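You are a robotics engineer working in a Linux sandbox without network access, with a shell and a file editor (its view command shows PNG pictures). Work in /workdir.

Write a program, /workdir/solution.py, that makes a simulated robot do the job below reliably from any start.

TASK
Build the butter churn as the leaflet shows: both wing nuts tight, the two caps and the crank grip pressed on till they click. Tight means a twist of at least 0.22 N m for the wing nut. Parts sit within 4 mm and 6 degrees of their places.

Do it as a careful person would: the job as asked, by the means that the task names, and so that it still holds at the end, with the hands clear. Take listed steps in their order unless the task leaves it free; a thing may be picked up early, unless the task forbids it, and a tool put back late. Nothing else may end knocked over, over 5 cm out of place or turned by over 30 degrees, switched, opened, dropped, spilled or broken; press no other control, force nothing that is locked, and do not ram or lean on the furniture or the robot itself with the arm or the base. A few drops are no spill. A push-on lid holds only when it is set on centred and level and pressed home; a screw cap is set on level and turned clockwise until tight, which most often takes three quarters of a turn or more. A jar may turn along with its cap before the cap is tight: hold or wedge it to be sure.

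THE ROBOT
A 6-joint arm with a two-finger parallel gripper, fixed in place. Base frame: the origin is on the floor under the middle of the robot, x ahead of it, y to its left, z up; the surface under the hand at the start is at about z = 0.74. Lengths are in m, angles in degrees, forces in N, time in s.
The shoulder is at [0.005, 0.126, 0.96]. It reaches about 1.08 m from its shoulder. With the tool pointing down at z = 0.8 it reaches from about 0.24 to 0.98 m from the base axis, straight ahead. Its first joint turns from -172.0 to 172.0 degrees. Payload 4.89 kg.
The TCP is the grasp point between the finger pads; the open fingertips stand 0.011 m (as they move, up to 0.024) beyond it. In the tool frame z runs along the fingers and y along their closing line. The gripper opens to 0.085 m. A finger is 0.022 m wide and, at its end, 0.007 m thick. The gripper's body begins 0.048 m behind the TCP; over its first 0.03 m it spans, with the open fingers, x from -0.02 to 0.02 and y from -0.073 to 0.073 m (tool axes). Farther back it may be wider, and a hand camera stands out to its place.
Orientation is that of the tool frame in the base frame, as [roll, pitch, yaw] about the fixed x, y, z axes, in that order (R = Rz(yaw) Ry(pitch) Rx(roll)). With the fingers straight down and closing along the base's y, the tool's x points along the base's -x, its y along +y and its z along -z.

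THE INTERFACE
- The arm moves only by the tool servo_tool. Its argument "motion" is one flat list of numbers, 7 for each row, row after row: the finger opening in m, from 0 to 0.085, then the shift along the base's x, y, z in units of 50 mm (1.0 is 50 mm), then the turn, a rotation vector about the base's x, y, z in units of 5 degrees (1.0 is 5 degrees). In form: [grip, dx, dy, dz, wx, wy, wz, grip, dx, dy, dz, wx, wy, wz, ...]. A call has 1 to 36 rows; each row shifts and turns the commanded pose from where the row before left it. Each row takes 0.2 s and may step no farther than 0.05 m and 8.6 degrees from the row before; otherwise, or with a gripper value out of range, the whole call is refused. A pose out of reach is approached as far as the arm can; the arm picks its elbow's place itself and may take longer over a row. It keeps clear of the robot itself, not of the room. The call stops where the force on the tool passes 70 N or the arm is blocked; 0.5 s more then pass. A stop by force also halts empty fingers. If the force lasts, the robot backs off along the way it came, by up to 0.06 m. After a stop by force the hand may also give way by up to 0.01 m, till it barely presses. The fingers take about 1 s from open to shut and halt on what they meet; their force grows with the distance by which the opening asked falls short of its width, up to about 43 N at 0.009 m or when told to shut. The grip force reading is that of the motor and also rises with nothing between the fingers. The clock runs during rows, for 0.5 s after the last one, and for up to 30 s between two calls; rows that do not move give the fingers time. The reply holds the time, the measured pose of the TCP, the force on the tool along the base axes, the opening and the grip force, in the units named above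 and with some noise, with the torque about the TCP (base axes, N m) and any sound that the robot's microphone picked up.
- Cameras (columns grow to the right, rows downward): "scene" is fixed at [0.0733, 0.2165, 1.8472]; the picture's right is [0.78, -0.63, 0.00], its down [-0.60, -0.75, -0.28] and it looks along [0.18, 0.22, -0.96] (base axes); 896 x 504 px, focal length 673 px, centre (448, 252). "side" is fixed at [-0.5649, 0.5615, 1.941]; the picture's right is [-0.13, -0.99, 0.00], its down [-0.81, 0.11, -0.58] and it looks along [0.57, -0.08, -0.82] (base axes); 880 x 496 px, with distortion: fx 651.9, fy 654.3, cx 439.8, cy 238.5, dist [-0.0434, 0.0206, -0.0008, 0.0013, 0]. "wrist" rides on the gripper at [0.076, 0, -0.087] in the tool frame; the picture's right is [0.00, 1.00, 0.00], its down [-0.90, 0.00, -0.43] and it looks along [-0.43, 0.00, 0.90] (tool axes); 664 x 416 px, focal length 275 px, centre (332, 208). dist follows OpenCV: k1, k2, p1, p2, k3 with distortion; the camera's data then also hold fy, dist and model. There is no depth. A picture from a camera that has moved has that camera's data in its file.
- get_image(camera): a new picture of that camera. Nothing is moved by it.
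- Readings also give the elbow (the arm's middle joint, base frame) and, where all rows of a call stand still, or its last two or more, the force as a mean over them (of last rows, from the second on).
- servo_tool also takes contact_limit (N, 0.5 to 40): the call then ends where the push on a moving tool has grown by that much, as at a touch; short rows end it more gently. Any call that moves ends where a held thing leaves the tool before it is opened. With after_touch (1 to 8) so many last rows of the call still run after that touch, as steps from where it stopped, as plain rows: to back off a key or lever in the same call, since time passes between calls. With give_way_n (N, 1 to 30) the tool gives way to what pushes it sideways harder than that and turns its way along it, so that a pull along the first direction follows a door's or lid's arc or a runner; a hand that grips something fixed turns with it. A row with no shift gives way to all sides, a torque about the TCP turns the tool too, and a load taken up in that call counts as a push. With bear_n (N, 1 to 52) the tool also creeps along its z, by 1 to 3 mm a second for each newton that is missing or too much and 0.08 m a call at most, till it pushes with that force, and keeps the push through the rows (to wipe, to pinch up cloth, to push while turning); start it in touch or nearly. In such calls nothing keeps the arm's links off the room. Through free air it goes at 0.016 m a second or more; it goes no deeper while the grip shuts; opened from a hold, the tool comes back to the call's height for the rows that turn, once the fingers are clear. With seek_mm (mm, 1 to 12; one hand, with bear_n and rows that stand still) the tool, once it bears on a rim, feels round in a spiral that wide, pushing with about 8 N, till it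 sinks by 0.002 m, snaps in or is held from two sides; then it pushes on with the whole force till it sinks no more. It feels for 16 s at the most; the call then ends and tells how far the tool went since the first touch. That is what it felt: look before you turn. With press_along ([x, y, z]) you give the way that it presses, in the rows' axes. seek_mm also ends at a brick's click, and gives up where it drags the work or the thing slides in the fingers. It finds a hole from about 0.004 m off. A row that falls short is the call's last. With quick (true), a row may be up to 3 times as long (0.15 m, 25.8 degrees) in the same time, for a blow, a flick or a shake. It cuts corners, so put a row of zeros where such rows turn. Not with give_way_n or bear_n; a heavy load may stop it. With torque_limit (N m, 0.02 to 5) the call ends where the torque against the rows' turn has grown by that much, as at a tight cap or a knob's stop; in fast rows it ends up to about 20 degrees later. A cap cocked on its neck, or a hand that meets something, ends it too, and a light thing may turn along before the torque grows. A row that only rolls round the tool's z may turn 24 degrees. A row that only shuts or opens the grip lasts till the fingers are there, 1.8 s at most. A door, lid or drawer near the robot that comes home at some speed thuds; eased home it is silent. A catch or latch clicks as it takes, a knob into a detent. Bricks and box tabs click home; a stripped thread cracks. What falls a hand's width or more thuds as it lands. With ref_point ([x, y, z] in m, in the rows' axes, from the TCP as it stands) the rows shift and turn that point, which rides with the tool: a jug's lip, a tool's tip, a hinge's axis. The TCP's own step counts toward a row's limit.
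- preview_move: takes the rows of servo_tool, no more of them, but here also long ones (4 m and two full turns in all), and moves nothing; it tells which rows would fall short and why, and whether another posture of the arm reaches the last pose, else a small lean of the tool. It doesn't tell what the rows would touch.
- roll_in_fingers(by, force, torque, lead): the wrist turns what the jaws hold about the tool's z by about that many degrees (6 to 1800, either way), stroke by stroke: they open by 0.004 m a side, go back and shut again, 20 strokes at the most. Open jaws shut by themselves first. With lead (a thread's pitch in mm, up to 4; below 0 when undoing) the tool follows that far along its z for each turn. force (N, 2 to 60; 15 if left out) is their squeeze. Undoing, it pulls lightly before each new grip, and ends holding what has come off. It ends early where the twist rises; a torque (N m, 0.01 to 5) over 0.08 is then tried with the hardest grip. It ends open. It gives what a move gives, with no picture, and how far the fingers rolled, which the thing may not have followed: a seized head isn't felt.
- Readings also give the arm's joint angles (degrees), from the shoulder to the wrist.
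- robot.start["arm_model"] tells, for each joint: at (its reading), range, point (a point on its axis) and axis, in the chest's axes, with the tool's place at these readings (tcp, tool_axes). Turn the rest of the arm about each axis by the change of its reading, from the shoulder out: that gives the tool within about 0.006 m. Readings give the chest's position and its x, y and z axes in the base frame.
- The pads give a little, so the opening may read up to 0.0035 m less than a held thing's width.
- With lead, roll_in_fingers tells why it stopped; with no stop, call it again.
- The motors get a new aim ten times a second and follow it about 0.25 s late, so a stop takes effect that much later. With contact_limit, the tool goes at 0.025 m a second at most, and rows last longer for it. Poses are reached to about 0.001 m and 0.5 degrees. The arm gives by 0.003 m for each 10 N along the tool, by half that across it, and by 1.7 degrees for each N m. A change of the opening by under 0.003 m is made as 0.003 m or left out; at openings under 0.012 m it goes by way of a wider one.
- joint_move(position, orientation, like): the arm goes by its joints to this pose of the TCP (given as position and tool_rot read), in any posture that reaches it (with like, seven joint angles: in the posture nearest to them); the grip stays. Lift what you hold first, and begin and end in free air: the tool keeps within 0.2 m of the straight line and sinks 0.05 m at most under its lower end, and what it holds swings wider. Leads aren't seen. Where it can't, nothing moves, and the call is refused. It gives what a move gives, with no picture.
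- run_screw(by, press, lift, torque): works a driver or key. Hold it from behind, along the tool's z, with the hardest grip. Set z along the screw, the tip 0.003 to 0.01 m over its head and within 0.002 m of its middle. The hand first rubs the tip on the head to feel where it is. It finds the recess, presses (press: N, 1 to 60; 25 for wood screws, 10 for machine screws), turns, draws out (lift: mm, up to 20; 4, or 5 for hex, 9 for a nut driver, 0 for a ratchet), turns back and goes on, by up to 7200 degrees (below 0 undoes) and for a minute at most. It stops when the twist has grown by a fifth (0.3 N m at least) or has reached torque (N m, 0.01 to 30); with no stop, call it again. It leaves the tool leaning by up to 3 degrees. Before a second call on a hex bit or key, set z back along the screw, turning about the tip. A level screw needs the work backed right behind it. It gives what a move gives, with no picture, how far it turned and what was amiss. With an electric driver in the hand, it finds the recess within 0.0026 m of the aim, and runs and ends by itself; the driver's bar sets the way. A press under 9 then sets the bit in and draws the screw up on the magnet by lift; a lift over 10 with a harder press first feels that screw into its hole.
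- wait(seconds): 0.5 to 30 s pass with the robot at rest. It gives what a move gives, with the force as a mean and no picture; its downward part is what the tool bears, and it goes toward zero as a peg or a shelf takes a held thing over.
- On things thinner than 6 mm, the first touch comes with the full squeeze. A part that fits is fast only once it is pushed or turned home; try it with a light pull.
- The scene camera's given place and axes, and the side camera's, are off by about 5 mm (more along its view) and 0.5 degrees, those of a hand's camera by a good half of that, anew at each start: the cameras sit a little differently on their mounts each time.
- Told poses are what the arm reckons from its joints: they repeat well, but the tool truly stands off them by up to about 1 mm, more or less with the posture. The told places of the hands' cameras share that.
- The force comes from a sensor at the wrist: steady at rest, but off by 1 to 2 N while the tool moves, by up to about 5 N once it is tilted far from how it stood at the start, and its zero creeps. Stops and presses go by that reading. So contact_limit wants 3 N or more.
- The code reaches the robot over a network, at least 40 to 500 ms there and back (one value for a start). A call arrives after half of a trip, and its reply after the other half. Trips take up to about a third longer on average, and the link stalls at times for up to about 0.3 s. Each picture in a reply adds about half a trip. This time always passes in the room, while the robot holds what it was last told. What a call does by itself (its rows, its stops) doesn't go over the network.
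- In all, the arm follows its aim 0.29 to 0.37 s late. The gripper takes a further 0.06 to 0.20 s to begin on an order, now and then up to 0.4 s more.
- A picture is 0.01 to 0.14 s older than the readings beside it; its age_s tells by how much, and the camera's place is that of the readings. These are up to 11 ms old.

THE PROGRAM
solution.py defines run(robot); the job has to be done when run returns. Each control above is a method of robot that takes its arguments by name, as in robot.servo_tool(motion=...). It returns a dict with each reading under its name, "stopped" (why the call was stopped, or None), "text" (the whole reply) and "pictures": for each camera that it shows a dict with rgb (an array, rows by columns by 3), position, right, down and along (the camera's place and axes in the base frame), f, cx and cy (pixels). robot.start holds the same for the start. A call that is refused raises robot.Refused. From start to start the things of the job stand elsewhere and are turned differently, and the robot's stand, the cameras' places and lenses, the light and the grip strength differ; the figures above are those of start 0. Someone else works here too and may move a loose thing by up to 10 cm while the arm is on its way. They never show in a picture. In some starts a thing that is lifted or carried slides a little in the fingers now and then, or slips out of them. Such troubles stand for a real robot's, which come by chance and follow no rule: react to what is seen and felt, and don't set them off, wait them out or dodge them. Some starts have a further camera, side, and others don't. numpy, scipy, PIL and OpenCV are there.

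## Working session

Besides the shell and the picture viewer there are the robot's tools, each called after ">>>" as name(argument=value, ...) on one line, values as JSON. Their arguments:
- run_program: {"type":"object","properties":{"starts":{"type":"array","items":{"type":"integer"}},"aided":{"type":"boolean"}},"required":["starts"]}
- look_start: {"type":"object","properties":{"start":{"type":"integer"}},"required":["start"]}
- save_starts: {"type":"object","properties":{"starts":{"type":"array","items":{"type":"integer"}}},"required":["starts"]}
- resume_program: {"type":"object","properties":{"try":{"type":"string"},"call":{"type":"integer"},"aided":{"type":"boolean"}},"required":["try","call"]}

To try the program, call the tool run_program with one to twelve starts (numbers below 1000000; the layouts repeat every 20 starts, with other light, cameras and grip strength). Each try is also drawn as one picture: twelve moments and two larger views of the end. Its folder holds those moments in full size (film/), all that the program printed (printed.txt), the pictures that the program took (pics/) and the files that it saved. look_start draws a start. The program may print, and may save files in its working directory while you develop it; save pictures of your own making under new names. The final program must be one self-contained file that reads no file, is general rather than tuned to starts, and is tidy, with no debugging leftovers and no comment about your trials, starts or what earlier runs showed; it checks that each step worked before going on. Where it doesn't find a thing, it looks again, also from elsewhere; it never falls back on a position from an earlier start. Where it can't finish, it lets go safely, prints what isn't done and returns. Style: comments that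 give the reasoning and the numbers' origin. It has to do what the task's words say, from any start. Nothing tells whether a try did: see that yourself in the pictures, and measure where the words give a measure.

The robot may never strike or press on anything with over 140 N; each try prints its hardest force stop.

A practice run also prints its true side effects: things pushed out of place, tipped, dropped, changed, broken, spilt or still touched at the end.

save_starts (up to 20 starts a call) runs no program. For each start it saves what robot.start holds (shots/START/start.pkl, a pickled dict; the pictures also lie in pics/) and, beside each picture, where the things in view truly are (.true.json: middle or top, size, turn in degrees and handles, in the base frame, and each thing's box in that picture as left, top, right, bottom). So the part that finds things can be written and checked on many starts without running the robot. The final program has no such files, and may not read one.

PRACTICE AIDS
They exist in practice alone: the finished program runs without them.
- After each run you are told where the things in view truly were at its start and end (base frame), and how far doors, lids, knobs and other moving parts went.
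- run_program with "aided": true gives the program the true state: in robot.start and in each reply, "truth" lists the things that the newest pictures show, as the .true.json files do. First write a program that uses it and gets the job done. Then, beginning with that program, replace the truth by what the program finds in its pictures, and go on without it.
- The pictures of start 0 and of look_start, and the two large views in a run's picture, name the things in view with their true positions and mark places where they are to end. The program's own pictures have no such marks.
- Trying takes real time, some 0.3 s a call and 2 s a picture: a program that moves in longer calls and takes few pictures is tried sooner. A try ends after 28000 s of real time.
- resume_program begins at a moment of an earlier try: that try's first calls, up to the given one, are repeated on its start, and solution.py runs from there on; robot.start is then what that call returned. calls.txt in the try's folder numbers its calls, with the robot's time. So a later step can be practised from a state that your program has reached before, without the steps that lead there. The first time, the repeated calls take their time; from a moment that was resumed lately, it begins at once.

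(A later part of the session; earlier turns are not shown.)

```bash
cd /workdir; cat src/6_job.py
```

```text
# --------------------------------------------------------------------------------------------- job

def at_headings(headings):
    return [at(yaw=heading) for heading in headings]


def by_wall(radius, lean=0):
    """Holds with one finger inside a ring's wall and one outside. A hand that leans back reaches farther."""
    return [hold @ frame((0, -radius, 0), (0, -lean, 0)) for hold in at_headings(range(0, 360, 15))]


ANY_WAY = at_headings(range(0, 360, 15))
ON_FLATS = at_headings(np.arange(22.5, 360, 45))   # hubs feel eight-sided, and turn if taken off their flats


class Step:
    """One part's way from the tray to its seat.

    seat:    the part it ends on, and where its origin then is in that part's frame
    peg:     likewise for what its underside meets first on the way down
    width:   what the pads close on
    tips:    the fingertips' height above the part's underside
    holds:   the poses in which the hand may take it, in the part's frame and but for their height
    heading: the hand's best heading at the seat, in the stand's frame (90 is away from the robot)
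    play:    how well it has to be lined up with its peg
    rest:    how far above its seat it stops until it is pressed or screwed home
    """

    def __init__(self, shape, seat, peg, width, tips, holds=ANY_WAY, heading=90, play=0.35, rest=0.0):
        self.shape, self.seat, self.peg, self.width, self.tips = shape, seat, peg, width, tips
        self.holds, self.heading, self.play, self.rest = holds, heading, play, rest


SHAFT_TIP = (SHAFT, (0, 0, 173))
AXLE_TIP = (BRIDGE, (0, AXLE_Y, 50))
RING_TOP = (STAND, (0, 0, 36))
# The leaflet's order. Headings 5 and 35 take the hand past the posts; 160 leaves the wrist room to turn a nut.
STEPS = [
    Step(SEAT, (STAND, (0, 0, 24)), RING_TOP, 15, 1.5, by_wall(42.9), heading=5, play=0.8),
    Step(POT, (STAND, (0, 0, 29)), RING_TOP, 4, 75, by_wall(56.5) + by_wall(56.5, 20), heading=35, play=0.6),
    Step(SHAFT, (POT, (0, 0, 3.5)), (POT, (0, 0, 17.3)), 8, 128, at_headings((45, 135, 225, 315)), heading=45),
    Step(DASHER, (POT, (0, 0, 25)), SHAFT_TIP, 23, 13, ON_FLATS),
    Step(SPACER, (POT, (0, 0, 45)), SHAFT_TIP, 22, 10),
    Step(DASHER, (POT, (0, 0, 65)), SHAFT_TIP, 23, 13, ON_FLATS),
    Step(LID, (POT, (0, 0, 99)), SHAFT_TIP, 28.5, 12),
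    Step(BRIDGE, (STAND, (0, 0, 156)), (STAND, (0, 0, 206)), 32, 2,   # the shaft is the first it meets
         [at(x, yaw=heading) for x in (-30, 30) for heading in (0, 180)]),
    Step(WASHER, (BRIDGE, (0, AXLE_Y, 12)), AXLE_TIP, 26, -4),
    Step(BUSH, (BRIDGE, (0, 0, 4)), SHAFT_TIP, 23, 7.5, rest=7),
    *(Step(NUT, (STAND, (x, 0, 168)), (STAND, (x, 0, 179.5)), 17, 3, at_headings((-22.5, 157.5)), heading=160, rest=7.2)
      for x in (POST_X, -POST_X)),
    Step(GEAR, (BRIDGE, (0, 0, 16)), SHAFT_TIP, 19, 13.5, ON_FLATS),
    Step(WHEEL, (BRIDGE, (0, AXLE_Y, 16)), AXLE_TIP, 26, 13.5, ON_FLATS),
    Step(AXLE_CAP, (BRIDGE, (0, AXLE_Y, 40)), AXLE_TIP, 22, 3, rest=1.8),
    Step(SHAFT_CAP, (SHAFT, (0, 0, 163.5)), SHAFT_TIP, 17, 3, rest=1.3),
    Step(GRIP, (WHEEL, (0, CRANK_Y, 12)), (WHEEL, (0, CRANK_Y, 34.3)), 19, 17, rest=1.8),
]
CLICKING = (AXLE_CAP, SHAFT_CAP, GRIP)
TIGHT = 0.38       # N m: the 0.22 asked for, plus the thread's own drag (0.03) and the reading's scatter (0.13)
STROKE_END = 110   # the last joint's angle at which a stroke on a nut ends, 60 short of its stop
PAST_WINGS = 46    # the opening at which the fingers turn freely round a nut's wings (span 33)
RISING_FORCES = (10, 17, 24, 31, 38, 45, 52, 52)   # push fits take 5 to 45 N; the robot presses with 52 at most


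def hand_points(opening):
    """Points all over the hand, its camera behind and the box on its front, in the hand frame."""
    blocks = [*hand_blocks(opening), *np.array([[(-105, -20, 60), (-20, 20, 70)], [(-40, -40, 80), (40, 40, 85)],
                                                [(30, -22, 76), (58, 22, 80)]])]
    return np.vstack([np.stack(np.meshgrid(*(np.linspace(a, b, int((b - a) / 7) + 2) for a, b in zip(low, high))),
                               -1).reshape(-1, 3) for low, high in blocks])


def clutter(hand, width, thing, view):
    """The share of the ground under the shutting fingers where the view shows a stick, a rim or another part."""
    top = TABLE + 12   # of the sticks
    if hand[2, 3] - finger_length(width) > top + 0.5:
        return 0.0
    ground = apply(hand, [(x, side * (width / 2 + y), top - hand[2, 3])
                          for x in range(-14, 15, 2) for y in range(1, 18, 2) for side in (-1, 1)])
    into, pixels = inv(thing.pose), view.project(ground)
    bare = ~thing.shape.hides(apply(into, ground), apply(into, view.eye), 2.5)
    wood = likeness(sample(view.image, pixels), WOOD) > 0.6
    return np.mean(view.shows(pixels) * (bare * edginess(view, pixels) + wood)) / 2


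class Job(Bench):
    """Takes the parts one by one and builds them in."""

    def __init__(self, robot):
        super().__init__(robot)
        self.taken_from = None       # where the part in the fingers stood
        self.grasp = None            # where the hand was as it took that part
        self.placed = None           # the present step's part, once it is let go on its seat
        self.tried_headings = []     # at which the fingers failed to get hold of the present part

    # ---- where things belong

    def built(self, shape):
        return next(thing for thing in self.things if thing.shape is shape and thing.built)

    def spot_on(self, where):
        """The level pose, turned like the stand, at a point given in a built part's frame."""
        shape, point = where
        return at(*apply(self.built(shape).pose, point), yaw_of(self.built(STAND).pose))

    def seat(self, step):
        """The part's pose on its seat. The wheel is turned so that a gap meets the gear's tooth."""
        seat = self.spot_on(step.seat)
        if step.shape is WHEEL:
            off = wrap(yaw_of(self.built(GEAR).pose) - yaw_of(seat), PITCH[GEAR])
            return seat @ at(yaw=-off * PITCH[WHEEL] / PITCH[GEAR])
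        return seat

    def seated_hand(self, step, in_hand):
        """The hand's pose with the part on its seat, in the turn that suits the hand best."""
        seat = self.seat(step)
        period = 5 if step.shape is NUT else step.shape.period or 5
        hands = [seat @ at(yaw=turn) @ inv(in_hand) for turn in np.arange(0, 360, period)]
        return min(hands, key=lambda hand: abs(wrap(yaw_of(hand) - yaw_of(seat) - step.heading)))

    # ---- looking

    def overlook(self, point, heading, radius=0.0, aside=0.0):
        """A picture from as straight above `point` as shows all within `radius` of it."""
        distance = max(130.0, 2 * radius)
        # The picture's edge is 11 degrees behind the vertical.
        back = max(radius + 8 - 0.19 * distance, 0)
        hand = at(*point, heading) @ at(-MOUNT[0, 3] - back, aside, distance - MOUNT[2, 3])
        hand[2, 3] = max(hand[2, 3], self.safe_height(hand, at(*point)))
        self.travel(within_reach(hand))
        return self.arm.look()

    def measure(self, thing, views, spread, starts=(), **options):
        """Fits a thing anew, and keeps the result if the views do show it. Returns whether they do."""
        pose, share = best_fit(thing.shape, [thing.pose, *starts], views, spread, self.others(thing), **options)
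        if share > SEEN:
            thing.pose = pose
        return share > SEEN

    def closed_on(self, step):
        """Whether the fingers stand at the part's width; the pads give by up to 3.5."""
        return abs(self.arm.width - step.width) < 3.5

    def holding(self, step):
        return self.held is not None and self.closed_on(step)

    def check_hold(self, step, view):
        """Measures the part in the fingers. Returns how far it has slid since it was last measured."""
        if not self.holding(step):
            raise Trouble("it is not in the fingers")
        shape, pads = step.shape, view.hand @ at(z=-18)
        # The pads fix its place across the closing line; along them it can slide and swing.
        pose, share = best_fit(shape, [view.hand @ self.in_hand], [view], (0.5, 0.3, 0.5, 0.7, 0.7, 2), pivot=pads)
        slides = [(0, drop, 0) for drop in np.arange(0, max(shape.height - step.tips, 10), 4.5)]
        slid = [at(z=-drop) @ pads @ frame((x, 0, 0), (0, swing, 0)) @ at(z=18) @ self.in_hand
                for x, drop, swing in slides + [(3, 2, 0), (-3, 2, 0), (0, 0, 8), (0, 0, -8)]]
        other, other_share = best_fit(shape, with_turns(shape, slid), [view], (2, 0.5, 2, 1.5, 4, 3), pivot=pads,
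                                      reaches=(8, 5, 3, 2, 2))
        if other_share > share + CLEARLY:
            pose, share = other, other_share
        if share < SEEN:
            return 0.0
        before, self.in_hand = self.in_hand, inv(view.hand) @ pose
        return norm((self.in_hand - before)[:3, 3])

    def find_stand_again(self):
        """Looks for the stand from above, with the large parts that are built on it and have gone with it."""
        stand, things = self.built(STAND), self.things
        large = [thing for thing in things if thing.built and thing.shape.radius > 45]
        churn = Shape("stand", max(thing.shape.period for thing in large),
                      *(slab.moved(inv(stand.pose) @ thing.pose) for thing in large for slab in thing.shape.slabs))
        self.things = [thing for thing in things if not thing.built]
        try:
            found = self.search(churn, stand.pose[:3, 3])[0].pose
        finally:
            self.things = things
        turn = wrap(yaw_of(found) - yaw_of(stand.pose), churn.period)
        shift = at(*found[:2, 3], stand.pose[2, 3], yaw_of(stand.pose) + turn) @ inv(stand.pose)
        for thing in things:
            if thing.built:
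                thing.pose = shift @ thing.pose

    # ---- picking up

    def room(self, hand, opening, things):
        """How far the hand stays from these things."""
        points = apply(hand, hand_points(opening))
        return min(thing.shape.clearance(apply(inv(thing.pose), points)).min() for thing in things)

    def choose_hold(self, step, thing, view=None):
        """The hand's pose in the part's frame: clear of the neighbours, camera towards the robot if it can be."""
        options = []
        for hold in step.holds:
            hold = at(z=step.tips + finger_length(step.width)) @ hold
            hand, seated = thing.pose @ hold, self.seated_hand(step, inv(hold))
            above = at(z=step.shape.height - step.tips + 6) @ hand
            if max(abs(wrist_roll(hand)), abs(wrist_roll(seated))) > 160 or norm(within_reach(above) - above) > 0.1:
                continue
            room = self.room(hand, step.width + 16, self.others(thing))
            own = self.room(hand, step.width + 16, [thing])
            tried = sum(abs(wrap(yaw_of(hand) - heading, 180)) < 30 for heading in self.tried_headings)
            cluttered = clutter(hand, step.width, thing, view) if view else 0
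            sunk = max(TABLE + 4 - apply(hand, hand_points(step.width + 16))[:, 2].min(), 0)   # at a part lying askew
            # In degrees of heading: a mm too close to a neighbour or the tray weighs 30, a mm of reach 0.5,
            # 1 % of clutter 50, a degree of lean 20.
            cost = (abs(wrap(yaw_of(hand) - bearing(hand[:2, 3])))
                    + abs(wrap(yaw_of(seated) - yaw_of(self.built(STAND).pose) - step.heading))
                    + 30 * (max(10 - room, 0) + sunk) + 100 * max(1 - own, 0) + 0.5 * norm(hand[:2, 3])
                    + 5000 * cluttered + 20 * tilt_of(hold) + 200 * tried)
            options.append((cost, len(options), hold))
        if not options:
            raise Trouble("it lies out of reach")
        return min(options)[2]

    def find(self, step):
        """The next loose part for this step, and a picture from just above it."""
        shape, around = step.shape, self.built(STAND).pose[:3, 3]
        thing = next((thing for thing in self.things if thing.shape is shape and not thing.built), None)
        for _ in range(5):
            thing = thing or self.search(shape, around)[0]
            before, lean = thing.pose, 0.5 * (shape is BRIDGE)
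            heading = yaw_of(before @ self.choose_hold(step, thing))
            view = self.overlook(apply(before, [0, 0, shape.height]), heading, shape.radius)
            near = leans(before, view) if shape is SHAFT else scan(shape, view, before[2, 3], before[:2, 3], 15, 1)
            others, starts = self.others(thing), with_turns(shape, [before, *near])
            thing.pose, share = best_fit(shape, starts, [view], (2, 2, 0.3, lean, lean, 3), others)
            if share < SEEN:
                thing.pose, share = or_askew(shape, thing.pose, share, [view], others)
            if share < SEEN:
                print(f"The {shape.name} is no longer where it was.")
                self.things.remove(thing)
                thing, around = None, before[:3, 3]
            elif norm((thing.pose - before)[:3, 3]) < 8:   # else the picture is a slanted one, and is taken anew
                if shape in PITCH:
                    thing.pose = true_turn(shape, thing.pose, view)
                return thing, view
        raise Trouble("it can't be made out from close by")

    def pick(self, step):
        arm, shape = self.arm, step.shape
        thing, top_view = self.find(step)
        hold = self.choose_hold(step, thing, top_view)
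        above = at(z=shape.height - step.tips + 6)
        arm.opening = step.width + 16
        self.travel(thing.pose @ above @ hold)
        view = arm.look()
        # Two views give its height too; it may have come off its stick.
        lean, others = 2 * (shape is BRIDGE), self.others(thing)
        spread = np.array((2, 2, 2 * (shape is not SHAFT), lean, lean, 3 * (shape.period != ROUND)))
        start = thing.pose if shape in (BRIDGE, SHAFT) else level(thing.pose)
        starts = [at(z=-fall) @ start for fall in ((0, 8) if shape in ON_STICKS else (0,))]
        pose, share = best_fit(shape, starts, [top_view, view], spread, others, reaches=(4, 3, 2, 2))
        pose, _ = or_askew(shape, pose, share, [top_view, view], others)
        # The new picture has to show it on its own, for it may have been moved since the first.
        if fit(shape, pose, [view], spread / 4, others, reaches=(2, 2))[1] < SEEN - 0.05:
            raise Trouble("it has moved")
        thing.pose = pose
        arm.settle(pose @ above @ hold, (0, 0, -20), 0.6)
        spare = max(-step.tips, 0)   # fingertips that are to reach below the part may meet the ground first
        self.tried_headings.append(yaw_of(arm.pose))
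        if arm.feel(pose @ hold, 6, 4 + spare) > 2 + spare:
            raise Trouble("the fingers met something on their way down")
        if arm.stopped:   # they grow longer as they shut
            arm.run([at(z=1.2) @ arm.aim])
        arm.set_opening(step.width - 10)   # 9 short of its width gives the full squeeze
< truncated lines 266-294 >
...f.check_hold(step, views[-1])
            if self.measure(host, views, spread, leans(host.pose, views[-1]) if free else ()) or attempt:
                break
            self.find_stand_again()
        for _ in range(3):
            self.travel(self.hover(step))
            view = arm.look()
            if self.check_hold(step, view) < 1.5:
                break
        # Part and peg in one picture: what is wrong with the camera is now wrong with both alike.
        host.pose, _ = fit(host.shape, host.pose, [view], spread / 4, self.others(host), reaches=(3, 2, 2))
        arm.settle(self.hover(step), self.in_hand[:3, 3], step.play)

    def lower(self, step):
        """Feels the part down onto its seat, or as far as the hand can follow it."""
        arm = self.arm
        goal = at(z=step.rest) @ self.seated_hand(step, self.in_hand)
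        if step.peg is SHAFT_TIP:   # the shaft's tip must stay 4 below the palm; the part slides down the rest
            goal[2, 3] = max(goal[2, 3], self.spot_on(SHAFT_TIP)[2, 3] - 44)
        # The fingertips must stay above the seat, and the outer one can't follow the rubber seat into the stand's ring.
        floor = self.spot_on(RING_TOP if step.shape is SEAT else step.seat)[2, 3]
        goal[2, 3] = max(goal[2, 3], floor + finger_length(step.width) + 0.7)
        if step.rest:               # it has to be felt to touch, so that it stands firmly
            goal[2, 3] -= 1.5
        # Straight down for the first 20 of the peg; only then over to the seat's own place and turn.
        down, over = (goal - arm.aim)[2, 3], (goal - arm.aim)[:2, 3]
        if down > -33:
            ways = [at(z=down)]
        elif norm(over) < 2.5:
            ways = [at(z=-27)]
        else:   # a leaning shaft is stood upright by its round tip, before the square meets the hole
            ways = [at(z=-13), at(*over, -14), at(*over, -27)]
        # A part that catches stops 6 or more short. How far the shaft hangs below the fingers is the least sure.
        slack = 6 if step.shape is SHAFT else 4.5 if step.rest else 2.5
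        for target in [way @ arm.aim for way in ways] + ([goal] if down <= -33 else []):
            for tries in range(-4 if step.shape in CLICKING else 0, 3):
                short = arm.feel(target, 5)
                if short < slack:
                    break
                if tries == 2 or not self.holding(step):
                    raise Trouble("it won't go onto its seat")
                if tries < 0:   # shaft and wheel turn at the lightest rub, so the part is first only set on anew
                    arm.settle(at(*0.5 * towards(90 * tries), short + 3) @ target, self.in_hand[:3, 3], step.play)
                else:
                    self.coax(step, sway=1 + tries)

    def coax(self, step, sway):
        """Bears on a part that has caught with about 5 N (1.7 deep), and circles and twists it by `sway`."""
        middle = at(*apply(self.arm.aim, self.in_hand[:3, 3]))
        twist = 3.5 * sway * (step.shape in PITCH)
        ways = [at(*sway * towards(angle), -1.7, twist * np.sin(np.radians(2 * angle))) for angle in range(0, 360, 30)]
        ways += ways[::-1] + [at(z=-1.7)] * 2   # there and back, or the shaft is rolled round in its bush
        self.arm.run([middle @ way @ inv(middle) @ self.arm.aim for way in ways])

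    def let_go(self, step):
        """Opens the hand; the part now counts as built in. A nut is first started on its thread (1.25 a turn)."""
        arm, seat = self.arm, self.seat(step)
        if step.shape is NUT:
            arm.run([at(z=-1) @ arm.aim] * 2)
            sink = (STROKE_END - wrist_roll(arm.aim)) / 360 * 1.25
            arm.roll(STROKE_END, 8, self.in_hand[:3, 3], sink, torque_limit=TIGHT)
        elif step.shape is GEAR:   # ever smaller swings leave shaft and dashers in the middle of their play
            middle = at(*apply(arm.aim, self.in_hand[:3, 3]))
            arm.move(*(middle @ at(yaw=turn) @ inv(middle) @ arm.aim for turn in (12, -10, 8, -6, 4, -2, 0)))
        self.placed, self.held = self.held, None
        self.placed.pose, self.placed.built = at(*seat[:3, 3], yaw_of(arm.pose @ self.in_hand)), True
        arm.set_opening(PAST_WINGS if step.shape is NUT else step.width + 10)
        self.rise()

    def take_back(self, reason):
        """The part that was let go is not on its seat after all, and is to be picked up anew."""
        self.placed.built, self.placed = False, None
        raise Trouble(reason)

    def screw_home(self, step):
        """Turns the nut on, half a turn for each grip, until the twist has grown by TIGHT. That takes six turns."""
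        arm, nut, seat = self.arm, self.placed, self.seat(step)

        def stroke_start(hand):   # the nut can be gripped alike after each half turn
            return STROKE_END - 180 + wrap(wrist_roll(hand) - STROKE_END, 180)

        # The hand keeps its height; the arm gives easily by the 0.6 that the nut sinks in a stroke.
        hand = at(*seat[:2, 3], seat[2, 3] + step.tips + finger_length(step.width), yaw_of(nut.pose) - 22.5)
        hand = hand @ at(yaw=wrist_roll(hand) - stroke_start(hand))
        self.travel(hand)
        arm.settle(hand, (0, 0, 0), step.play)
        stops = 0
        for _ in range(20):
            arm.set_opening(step.width - 10)
            if self.closed_on(step):
                # A jolt may end a brisk stroke too; a tight nut also stops a short, slow one after it.
                end, pace = (wrist_roll(arm.aim) + 30, 2.5) if stops else (STROKE_END, 10)
                arm.roll(end, pace, torque_limit=TIGHT)
            if not self.closed_on(step):
                self.find_wings(step)
                raise Trouble("the fingers have lost its hub")
            nut.pose, arm.opening = at(*seat[:3, 3], yaw_of(arm.pose) + 22.5), PAST_WINGS
            stops = stops + 1 if "torque grew" in arm.text else 0
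            if stops == 2:
                arm.set_opening(PAST_WINGS)
                self.rise()
                return
            arm.roll(stroke_start(arm.aim), 21)
        nut.pose = at(z=step.rest) @ nut.pose
        self.take_back("it has not taken its thread")

    def find_wings(self, step):
        """Lets go and looks how the nut stands. While it is on its post it may be fast, and must not be pulled at."""
        seat = self.seat(step)
        self.arm.set_opening(PAST_WINGS)
        self.rise()
        view = self.overlook(apply(seat, [0, 0, NUT.height]), yaw_of(seat) + 90, NUT.radius)
        starts = [seat @ at(z=height, yaw=turn) for height in (0, step.rest) for turn in range(0, 180, 15)]
        if not self.measure(self.placed, [view], (1, 1, 2, 0, 0, 5), starts):
            self.take_back("it has come off its post")

    def press(self, step, forces, clicks=np.inf):
        """Presses on a part with one force after the other, until `clicks` clicks have been heard in all.

        It takes the fingertips, for in the grip the part would slide at about 20 N. On the bush they stand
        astride the shaft's flats; on the crank grip they close towards the axle, so as not to drag the wheel round.
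        Returns how far above its seat the part is then felt to be.
        """
        arm = self.arm
        arm.opening, heading = {BUSH: (12.5, 45), GRIP: (0, 180)}.get(step.shape, (0, 90))
        home = self.spot_on(step.seat) @ at(z=step.shape.height + finger_length(arm.opening), yaw=heading)
        arm.run([arm.aim])
        self.travel(at(z=step.rest + 6) @ home)
        arm.feel(at(z=step.rest - 2.5) @ home, 4)
        for force in forces:
            if arm.clicks >= clicks or (arm.pose - home)[2, 3] < -4:
                break
            arm.run([arm.aim] * 5, bear_n=force)
        proud = (arm.pose - home)[2, 3]
        arm.run([arm.aim] * 4, bear_n=1)
        # As the load leaves the fingers the robot may stop, taking it for a lost part; a plain run shrugs that off.
        arm.run([at(z=height) @ arm.aim for height in (6, 12, 12)])
        self.rise()
        return proud

    def press_home(self, step):
        """The bush, which is silent, gets the full push; the others no more than it takes to make them click."""
        due = [other for other in STEPS[:STEPS.index(step) + 1] if other.shape in CLICKING]
        proud = self.press(step, RISING_FORCES, len(due)) if due else self.press(step, (30, 50, 50))
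        if abs(proud) > 3:
            self.placed.pose = at(z=max(proud, 0)) @ self.placed.pose
            self.take_back("it was not felt to go home")
        for earlier in due[:-1]:   # one of them may have popped off again
            if self.arm.clicks < len(due):
                self.press(earlier, RISING_FORCES, len(due))

    def confirm(self, step):
        """Checks in two pictures that the part is on its seat, within the 4 mm and 6 degrees allowed."""
        shape, thing, views = step.shape, self.placed, [self.arm.look()]
        views.append(self.overlook(apply(thing.pose, [0, 0, shape.height]), yaw_of(self.arm.aim), shape.radius))
        seat = at(*self.seat(step)[:3, 3], yaw_of(thing.pose))
        # The dark gap round the rubber seat makes it look larger, and so higher, than it is.
        spread = (1, 1, 0.1, 0.3, 0.3, 0) if shape is SEAT else (1, 1, 0.5, 0.7, 0.7, 3)
        heights = (0,) if shape is SEAT else (0, 8, 16)
        starts = leans(seat, views[1]) if shape is SHAFT else [at(z=height) @ seat for height in heights]
        pose, share = best_fit(shape, starts, views, spread, self.others(thing))
        if share < SEEN:
            pose, share = best_fit(shape, starts, views[1:], spread, self.others(thing))
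        if share < SEEN:
            if not step.rest:   # one that was felt to go home is fast, and must not be pulled at
                self.take_back("it is not seen on its seat")
            return
        turned = shape is WHEEL and abs(wrap(yaw_of(true_turn(shape, pose, views[1])) - yaw_of(self.seat(step)))) > 5
        # The shaft may lean by 6 degrees in its socket, until the lid centres it.
        if turned or norm((pose - seat)[:3, 3]) > 3.5 or tilt_of(pose) > (8 if shape is SHAFT else 5):
            thing.pose = pose
            if step.rest:
                raise Trouble("it is not home yet")
            self.take_back("it sits off its place")
        thing.pose = pose if shape is SHAFT else at(*pose[:2, 3], seat[2, 3], yaw_of(pose))

    def attempt(self, step):
        """Takes the part on from where the last attempt left it."""
        if not self.held and not self.placed:
            self.pick(step)
        if self.held:
            self.line_up(step)
            self.lower(step)
            self.let_go(step)
        if step.shape is NUT:
            self.screw_home(step)
        elif step.rest:
            self.press_home(step)
        if step.shape not in CLICKING:
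            self.confirm(step)

    def put_back(self):
        """Sets the part in the fingers down where it was taken from."""
        arm, above = self.arm, at(z=30) @ self.grasp
        self.travel(above)
        arm.settle(above, (0, 0, 0), 0.6)
        arm.feel(self.grasp, 5)
        self.held.pose, self.held = self.taken_from, None
        arm.set_opening(arm.width + 12)
        self.rise()

    def recover(self, step):
        """After a trouble: lets the hand go free, and forgets a hold that it no longer has."""
        arm = self.arm
        arm.run([arm.aim] * 2)
        if self.held and not self.holding(step):
            self.held.pose, self.held = self.taken_from, None
        if not self.held:
            arm.set_opening(PAST_WINGS if step.shape is NUT else step.width + 16)
        arm.aim = arm.pose
        self.rise()

    def carry_out(self, step):
        self.placed, self.tried_headings = None, []
        for failures in range(6):
            try:
                if self.held and failures == 3:   # the hold itself may be at fault
                    self.put_back()
                return self.attempt(step)
            except Trouble as trouble:
                print(f"The {step.shape.name}: {trouble}.")
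                self.recover(step)
        raise Trouble(f"the {step.shape.name} could not be built in")

    def set_crank(self):
        """Sees that wheel and gear still stand as the leaflet shows them, and if not turns them back by the grip."""
        arm, step, gear, wheel = self.arm, STEPS[-1], self.built(GEAR), self.built(WHEEL)
        crank = Shape("crank", 360, *WHEEL.slabs[:2], *(slab.moved(at(*step.seat[1])) for slab in GRIP.slabs))
        others = [thing for thing in self.things if thing.shape not in (WHEEL, GRIP)]
        home, spread = at(*wheel.pose[:3, 3], yaw_of(self.built(STAND).pose)), (0.7, 0.7, 0.3, 0, 0, 3)
        for tries_left in range(3, -1, -1):
            view = self.overlook(apply(home, [0, 0, WHEEL.height]), yaw_of(home) + 90, WHEEL.radius)
            starts = [home @ at(yaw=turn) for turn in range(-20, 21, 4)]
            wheel.pose, share = best_fit(crank, starts, [view], spread, others)
            if share < SEEN:
                raise Trouble("the crank can't be made out")
            self.built(GRIP).pose = wheel.pose @ at(*step.seat[1])
            self.measure(gear, [view], spread, with_turns(GEAR, [gear.pose]))
            off = wrap(yaw_of(wheel.pose) - yaw_of(home))
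            if abs(off) < 4 and abs(wrap(yaw_of(gear.pose) - yaw_of(home), PITCH[GEAR])) < 4.5:
                return
            if not tries_left:
                raise Trouble("the crank won't stay in the leaflet's position")
            hand = self.built(GRIP).pose @ at(z=step.tips + finger_length(step.width), yaw=90)
            arm.opening = step.width + 16
            self.travel(hand)
            arm.set_opening(step.width - 4)
            # Rocking through the play centres the shaft, which lags the wheel by 7 degrees, and the gear (4.5).
            for turn in (7, -7, 4.5, 0):
                arm.move(wheel.pose @ at(yaw=turn - off) @ inv(wheel.pose) @ hand, pace=1)
            arm.set_opening(step.width + 10)
            self.rise()

    def withdraw(self):
        """Puts back what the hand still holds, and takes the hand clear."""
        if self.held:
            self.put_back()
        self.arm.lift(max(SURVEY_HEIGHT - self.arm.aim[2, 3], 0))


def run(robot):
    job, left = Job(robot), list(STEPS)
    try:
        job.take_stock()
        while left:
            job.carry_out(left[0])
            left.pop(0)
        job.set_crank()
        unheard = len(CLICKING) - job.arm.clicks
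        print(f"All parts are on, but {unheard} of the push fits did not click." if unheard > 0
              else "The churn is built.")
    except Trouble as trouble:
        print(f"Given up: {trouble}. Not built in: {', '.join(step.shape.name for step in left) or 'nothing'}.")
    try:
        job.withdraw()
    except Trouble as trouble:
        print(f"The hand could not be taken clear: {trouble}.")
```

```bash
cd /workdir; sed -n 262,298p src/6_job.py; echo ------; cat src/5_bench.py
```

```text
            raise Trouble("the fingers met something on their way down")
        if arm.stopped:   # they grow longer as they shut
            arm.run([at(z=1.2) @ arm.aim])
        arm.set_opening(step.width - 10)   # 9 short of its width gives the full squeeze
        self.held, self.in_hand, self.taken_from, self.grasp = thing, inv(arm.pose) @ pose, pose, arm.pose
        self.in_hand[1, 3] = inv(hold)[1, 3]   # the pads have centred it
        if not self.holding(step):
            raise Trouble("the fingers have missed it")
        self.tried_headings.pop()
        arm.lift(25, pace=10)
        self.check_hold(step, arm.look())

    # ---- building in

    def hover(self, step):
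        """The hand's pose with the part 7 above its peg, and its square hole turned like the shaft."""
        peg = self.spot_on(step.peg)
        off = wrap(yaw_of(self.built(SHAFT).pose) - yaw_of(peg), 90) if step.shape in (DASHER, GEAR) else 0
        return peg @ at(z=7, yaw=off) @ inv(self.spot_on(step.seat)) @ self.seated_hand(step, self.in_hand)

    def line_up(self, step):
        arm, host = self.arm, self.built(step.peg[0])
        # The shaft stands loose in its socket: its foot stays, but it leans and turns.
        spread = np.array({SHAFT: (0.3, 0.3, 0, 1.5, 1.5, 3),
                           WHEEL: (1, 1, 0.2, 0, 0, 1.3)}.get(host.shape, (1, 1, 0.2, 0, 0, 0.3)))
        free = host.shape is SHAFT and not any(thing.shape is LID and thing.built for thing in self.things)
        for attempt in range(2):
            peg, heading = self.spot_on(step.peg)[:3, 3], yaw_of(self.seated_hand(step, self.in_hand))
            if step.shape is BRIDGE:   # it would hide the stand from straight above, and its arm hides one side
                views = [self.overlook(peg, heading, POST_X + 10, -70 * self.in_hand[1, 1])]
            else:                      # a slanted view shows a free shaft's lean
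                views = [self.overlook(peg, heading, aside=aside) for aside in ((40, 0) if free else (0,))]
            self.check_hold(step, views[-1])
            if self.measure(host, views, spread, leans(host.pose, views[-1]) if free else ()) or attempt:
                break
            self.find_stand_again()
        for _ in range(3):
------
# ------------------------------------------------------------------------------------------- bench

TABLE = 740.0
SURVEY_HEIGHT = 1025.0   # of the TCP: the open fingertips pass 9 over the leaflet, the tallest thing on the table
KIT = [POT, LID, SEAT, BRIDGE, WHEEL, DASHER, DASHER, GEAR, WASHER, BUSH, GRIP, SPACER, AXLE_CAP, SHAFT_CAP,
       NUT, NUT, SHAFT]
ON_STICKS = (SEAT, WASHER, BRIDGE)          # flat parts are laid out on wooden sticks, 8 high, to be gripped
PITCH = {WHEEL: 12, GEAR: 30, DASHER: 60}   # turns by which a part's teeth or blades repeat
# Scores are shares of a part's edges. It gets 0.45 to 0.9 where it is, and under 0.3 at a place where it isn't;
# but the best of the many places that a search tries may get 0.4, and 0.5 on the leaflet's print.
SEEN, LIKELY, SURE = 0.35, 0.42, 0.55
CLEARLY = 0.12   # by so much a looser fit has to be better; it gains up to 0.1 by its freedom alone


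class Thing:
    """A part on the bench and where it was last seen."""

    def __init__(self, shape, pose):
        self.shape, self.pose, self.built = shape, pose, False

    def covers(self, pose):
        return self.shape.clearance(apply(inv(self.pose), [[*pose[:2, 3], self.pose[2, 3]]]))[0] < 0 \
            or norm((pose - self.pose)[:2, 3]) < min(self.shape.radius, 50)


def identify(shape, pose, views, others):
    """Fits the shape near `pose` to the nearest views. Returns the pose and a score from 0 to 1."""
    middle = apply(pose, [0, 0, shape.height / 2])
    views = sorted((view for view in views if view.shows(view.project(middle))),
                   key=lambda view: norm(view.eye[:2] - middle[:2]))[:4]
    if len(views) < 2:   # only from two places can a thing be told from its picture on the leaflet
        return pose, 0.0
    lean = 6 if shape is BRIDGE else 0   # long enough to lie across a tray's rim
    rise = 0 if shape is SHAFT else 5    # its upright edges tell nothing of its height
    pose, share = fit(shape, pose, views, (3, 3, rise, lean, lean, 5 if shape.period else 0), others,
                      reaches=(8, 6, 4, 3, 2, 2) if shape.radius > 45 else (4, 3, 2, 2))
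    if shape in KIT and shape.radius > 30 and SEEN - CLEARLY < share < SURE:   # wide enough to show a lean from afar
        pose, share = or_askew(shape, pose, share, views, others)
    return pose, share * np.sqrt(colour_match(shape, pose, views))


def amid_print(pose, view):
    """Whether over a fifth of the ground round a small part is edges, as on the leaflet; a tray has a tenth."""
    pixels = view.project(apply(pose, [(*xy, 0) for radius in range(18, 60, 6) for xy in circle(radius)]))
    shown = view.shows(pixels)
    return edginess(view, pixels) @ shown > 0.2 * shown.sum()


def best_fit(shape, starts, views, spread, others=(), **options):
    """Like fit, from several starting poses. The first start wins unless another is clearly better."""
    spread = np.array(spread) * [1, 1, 1, 1, 1, shape.period != ROUND]
    fits = [fit(shape, pose, views, spread, others, **options) for pose in starts]
    return max(fits, key=lambda result: result[1] + 0.02 * (result is fits[0]))


def or_askew(shape, pose, share, views, others):
    """The fit as given, unless the part clearly lies with one side up on a stick or a rim (8 high)."""
    top, lean = apply(pose, [0, 0, shape.height]), np.degrees(8 / (shape.radius + 10))
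    starts = [frame(top, (*lean * towards(angle), 0)) @ at(z=-shape.height, yaw=yaw_of(pose))
              for angle in range(0, 360, 60)]
    askew, askew_share = best_fit(shape, starts, views, (2, 2, 2, 4, 4, 3), others)
    return (askew, askew_share) if askew_share > share + CLEARLY and shape is not SHAFT else (pose, share)


def with_turns(shape, poses):
    """The poses, each also turned either way: a fit bridges only a third of a tooth, or about 8 degrees."""
    third = min(PITCH.get(shape, 45), 45) / 3
    turns = (0, -third, third) if 0 < shape.period and shape.radius < 45 else (0,)
    return [pose @ at(yaw=turn) for pose in poses for turn in turns]


def true_turn(shape, pose, view):
    """Of the turns in which its teeth or blades look alike, the one whose pin or square hole the view shows."""
    twins = [pose @ at(yaw=turn) for turn in range(0, shape.period, PITCH[shape])]
    if shape is WHEEL:   # the steel pin mirrors the red wheel, but for its top
        top = np.c_[circle(2, 0, CRANK_Y), np.full(72, shape.height)]
        colours = np.array([sample(view.image, view.project(apply(twin, top))).mean(0) for twin in twins])
        return twins[np.argmin(colours[:, 0] / colours.sum(1))]
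    hole = Shape("hole", 90, Slab(shape.height, shape.height, diamond(8.1)))
    return max(twins, key=lambda twin: fit(hole, twin, [view], (0.3, 0.3, 0.5, 0, 0, 0.5), reaches=(2, 2))[1])


def leans(pose, view):
    """Poses that the shaft may have: it stands loose in its socket, with its tip up to 16 off either way."""
    upright = level(pose)
    tips = scan(Shape("tip", 90, *SHAFT.slabs[2:]), view, upright[2, 3], upright[:2, 3], 16, count=8)
    turns = [np.degrees(np.cross([0, 0, 1], (tip - upright)[:3, 3])) / SHAFT.height for tip in tips]
    return [frame(upright[:3, 3], turn) @ at(yaw=yaw_of(upright)) for turn in [(0, 0, 0), *turns]]


class Bench:
    """Knows where things are, and moves the hand between them."""

    def __init__(self, robot):
        self.arm = Arm(robot)
        self.things = []
        self.held, self.in_hand = None, None

    def others(self, thing=None):
        """What may be in the way of `thing`, the part in the fingers included."""
        if self.held:
            self.held.pose = self.arm.pose @ self.in_hand
        return [other for other in self.things if other is not thing]

    def safe_height(self, start, end):
        """The lowest TCP height at which the hand and its load pass over everything between two places."""
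        hang, girth = finger_length(self.arm.width), 60.0
        if self.held:
            hang = max(hang, -self.in_hand[2, 3]) + self.held.shape.radius * np.sin(np.radians(tilt_of(self.in_hand)))
            girth = max(girth, norm(self.in_hand[:2, 3]) + self.held.shape.radius)
        way, height = np.linspace(start[:2, 3], end[:2, 3], 40), TABLE + 30 + hang
        for thing in self.others(self.held):
            gap = norm(way - thing.pose[:2, 3], axis=1).min() - thing.shape.radius
            top = thing.pose[2, 3] + thing.shape.height + 15
            # The camera stands out to 110 from the fingers, but no lower than 50 above the TCP.
            height = max(height, top + hang if gap < girth + 10 else top - 50 if gap < 120 else 0)
        return height

    def travel(self, goal):
        """Up, across and down to `goal`; where the hand dips in between things, it feels its way."""
        start = self.arm.aim
        height = max(self.safe_height(start, goal), start[2, 3], goal[2, 3])
        corners = [within_reach(at(z=height - pose[2, 3]) @ pose) for pose in (start, goal) if pose[2, 3] < height - 1]
        dip = max(self.safe_height(goal, goal) - 12 - goal[2, 3], 0)
        self.arm.move(*corners, at(z=dip) @ goal)
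        if dip and self.arm.run(path(self.arm.aim, goal, 4) + [goal], contact_limit=8):
            raise Trouble("the hand met something on its way down")

    def rise(self):
        """Straight up until the hand and its load are above all that stands there."""
        self.arm.lift(max(self.safe_height(self.arm.aim, self.arm.aim) - self.arm.aim[2, 3], 0), pace=20)

    def survey(self, places, heading):
        """Pictures from high above these places."""
        views, height = [], SURVEY_HEIGHT
        if self.held:
            height -= self.in_hand[2, 3]
        else:
            self.arm.opening = OPEN
        for place in places:
            self.travel(within_reach(at(*place[:2], height, heading)))
            views.append(self.arm.look())
            for slab in self.held.shape.slabs if self.held else ():
                views[-1].cover(apply(self.arm.pose @ self.in_hand,
                                      [(*xy, z) for xy in slab.loops[0] for z in (slab.bottom, slab.top)]))
        return views

    def spot(self, shape, views, searched):
        """Looks for a loose part of this shape, not yet known, in the `searched` ones of the views."""
        base = TABLE + (10 if shape in ON_STICKS else 4 if shape in KIT else 0)   # a tray's floor is 4 thick
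        lowest = TABLE - (4 if shape in KIT else 15)   # the stand is sought before the camera is calibrated
        known, tried = self.others(self.held), []
        best, best_score = None, LIKELY
        for view in searched:
            for pose in scan(shape, view, base, view.hand[:2, 3], 230, count=4):
                if any(thing.covers(pose) for thing in known) or any(norm(pose - old) < 2 for old in tried):
                    continue
                tried.append(pose)
                pose, score = identify(shape, pose, views, known)
                # Print may match a small part by chance, and the hand must not go low at the leaflet.
                doubtful = score < SURE and shape.radius < 20 and amid_print(pose, view)
                if score > best_score and lowest < pose[2, 3] < TABLE + 35 and not doubtful \
                        and not any(thing.covers(pose) for thing in known):
                    best, best_score = pose, score
        if best is None:
            return None
        self.things.append(Thing(shape, best))
        return self.things[-1]

    def seen_again(self, thing):
        """Whether two new pictures from right above bear out a find; if not, it is forgotten."""
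        place, heading = thing.pose[:2, 3], bearing(thing.pose[:2, 3])
        views = self.survey([place + way * towards(heading) for way in (-45, 45)], heading)
        if identify(thing.shape, thing.pose, views, self.others(thing))[1] < SEEN:
            self.things.remove(thing)
        return thing in self.things

    def search(self, shape, around):
        """Looks for a part from above `around`, then from ever farther off."""
        views = []
        for distance, count in ((40, 2), (200, 6), (400, 12)):
            for angle in bearing(around) + 90 + np.arange(count) * 360 / count:
                place = around[:2] + distance * towards(angle)
                views += self.survey([place], bearing(place))
                thing = len(views) > 1 and self.spot(shape, views, views[-2:])
                if thing and (shape not in KIT or self.seen_again(thing)):
                    return thing, views
        raise Trouble(f"the {shape.name} is nowhere to be seen")

    def take_stock(self):
        """Finds the stand and the parts beside it, and calibrates the camera on the way."""
        # The scene camera was put up to watch the work, so the search begins where it points.
        scene = self.arm.robot.start["pictures"]["scene"]
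        eye, along = 1000 * np.array(scene["position"]), np.array(scene["along"])
        self.arm.lift(max(SURVEY_HEIGHT - self.arm.pose[2, 3], 0))
        stand, views = self.search(STAND, eye + along * (TABLE - eye[2]) / along[2])
        # The stand looks the same from both sides; its y axis is taken to point away from the robot.
        if abs(wrap(yaw_of(stand.pose) + 90 - bearing(stand.pose[:2, 3]))) > 90:
            stand.pose = stand.pose @ at(yaw=180)
        stand.built = True
        # One view covers about 400 x 300; these overlap, so that all within an arm's length is seen twice.
        places = [(side * x, y, 0) for side in (-1, 1)
                  for x, y in ((210, -130), (380, -90), (380, 130), (210, 110))[::-side]]
        sides = self.survey(apply(stand.pose, places), yaw_of(stand.pose) + 90)
        views += sides
        self.arm.mount = calibrate(views)
        for view in views:
            view.mount = self.arm.mount
        stand.pose, _ = identify(STAND, stand.pose, views, ())
        for shape in KIT:
            self.spot(shape, views, sides)
```

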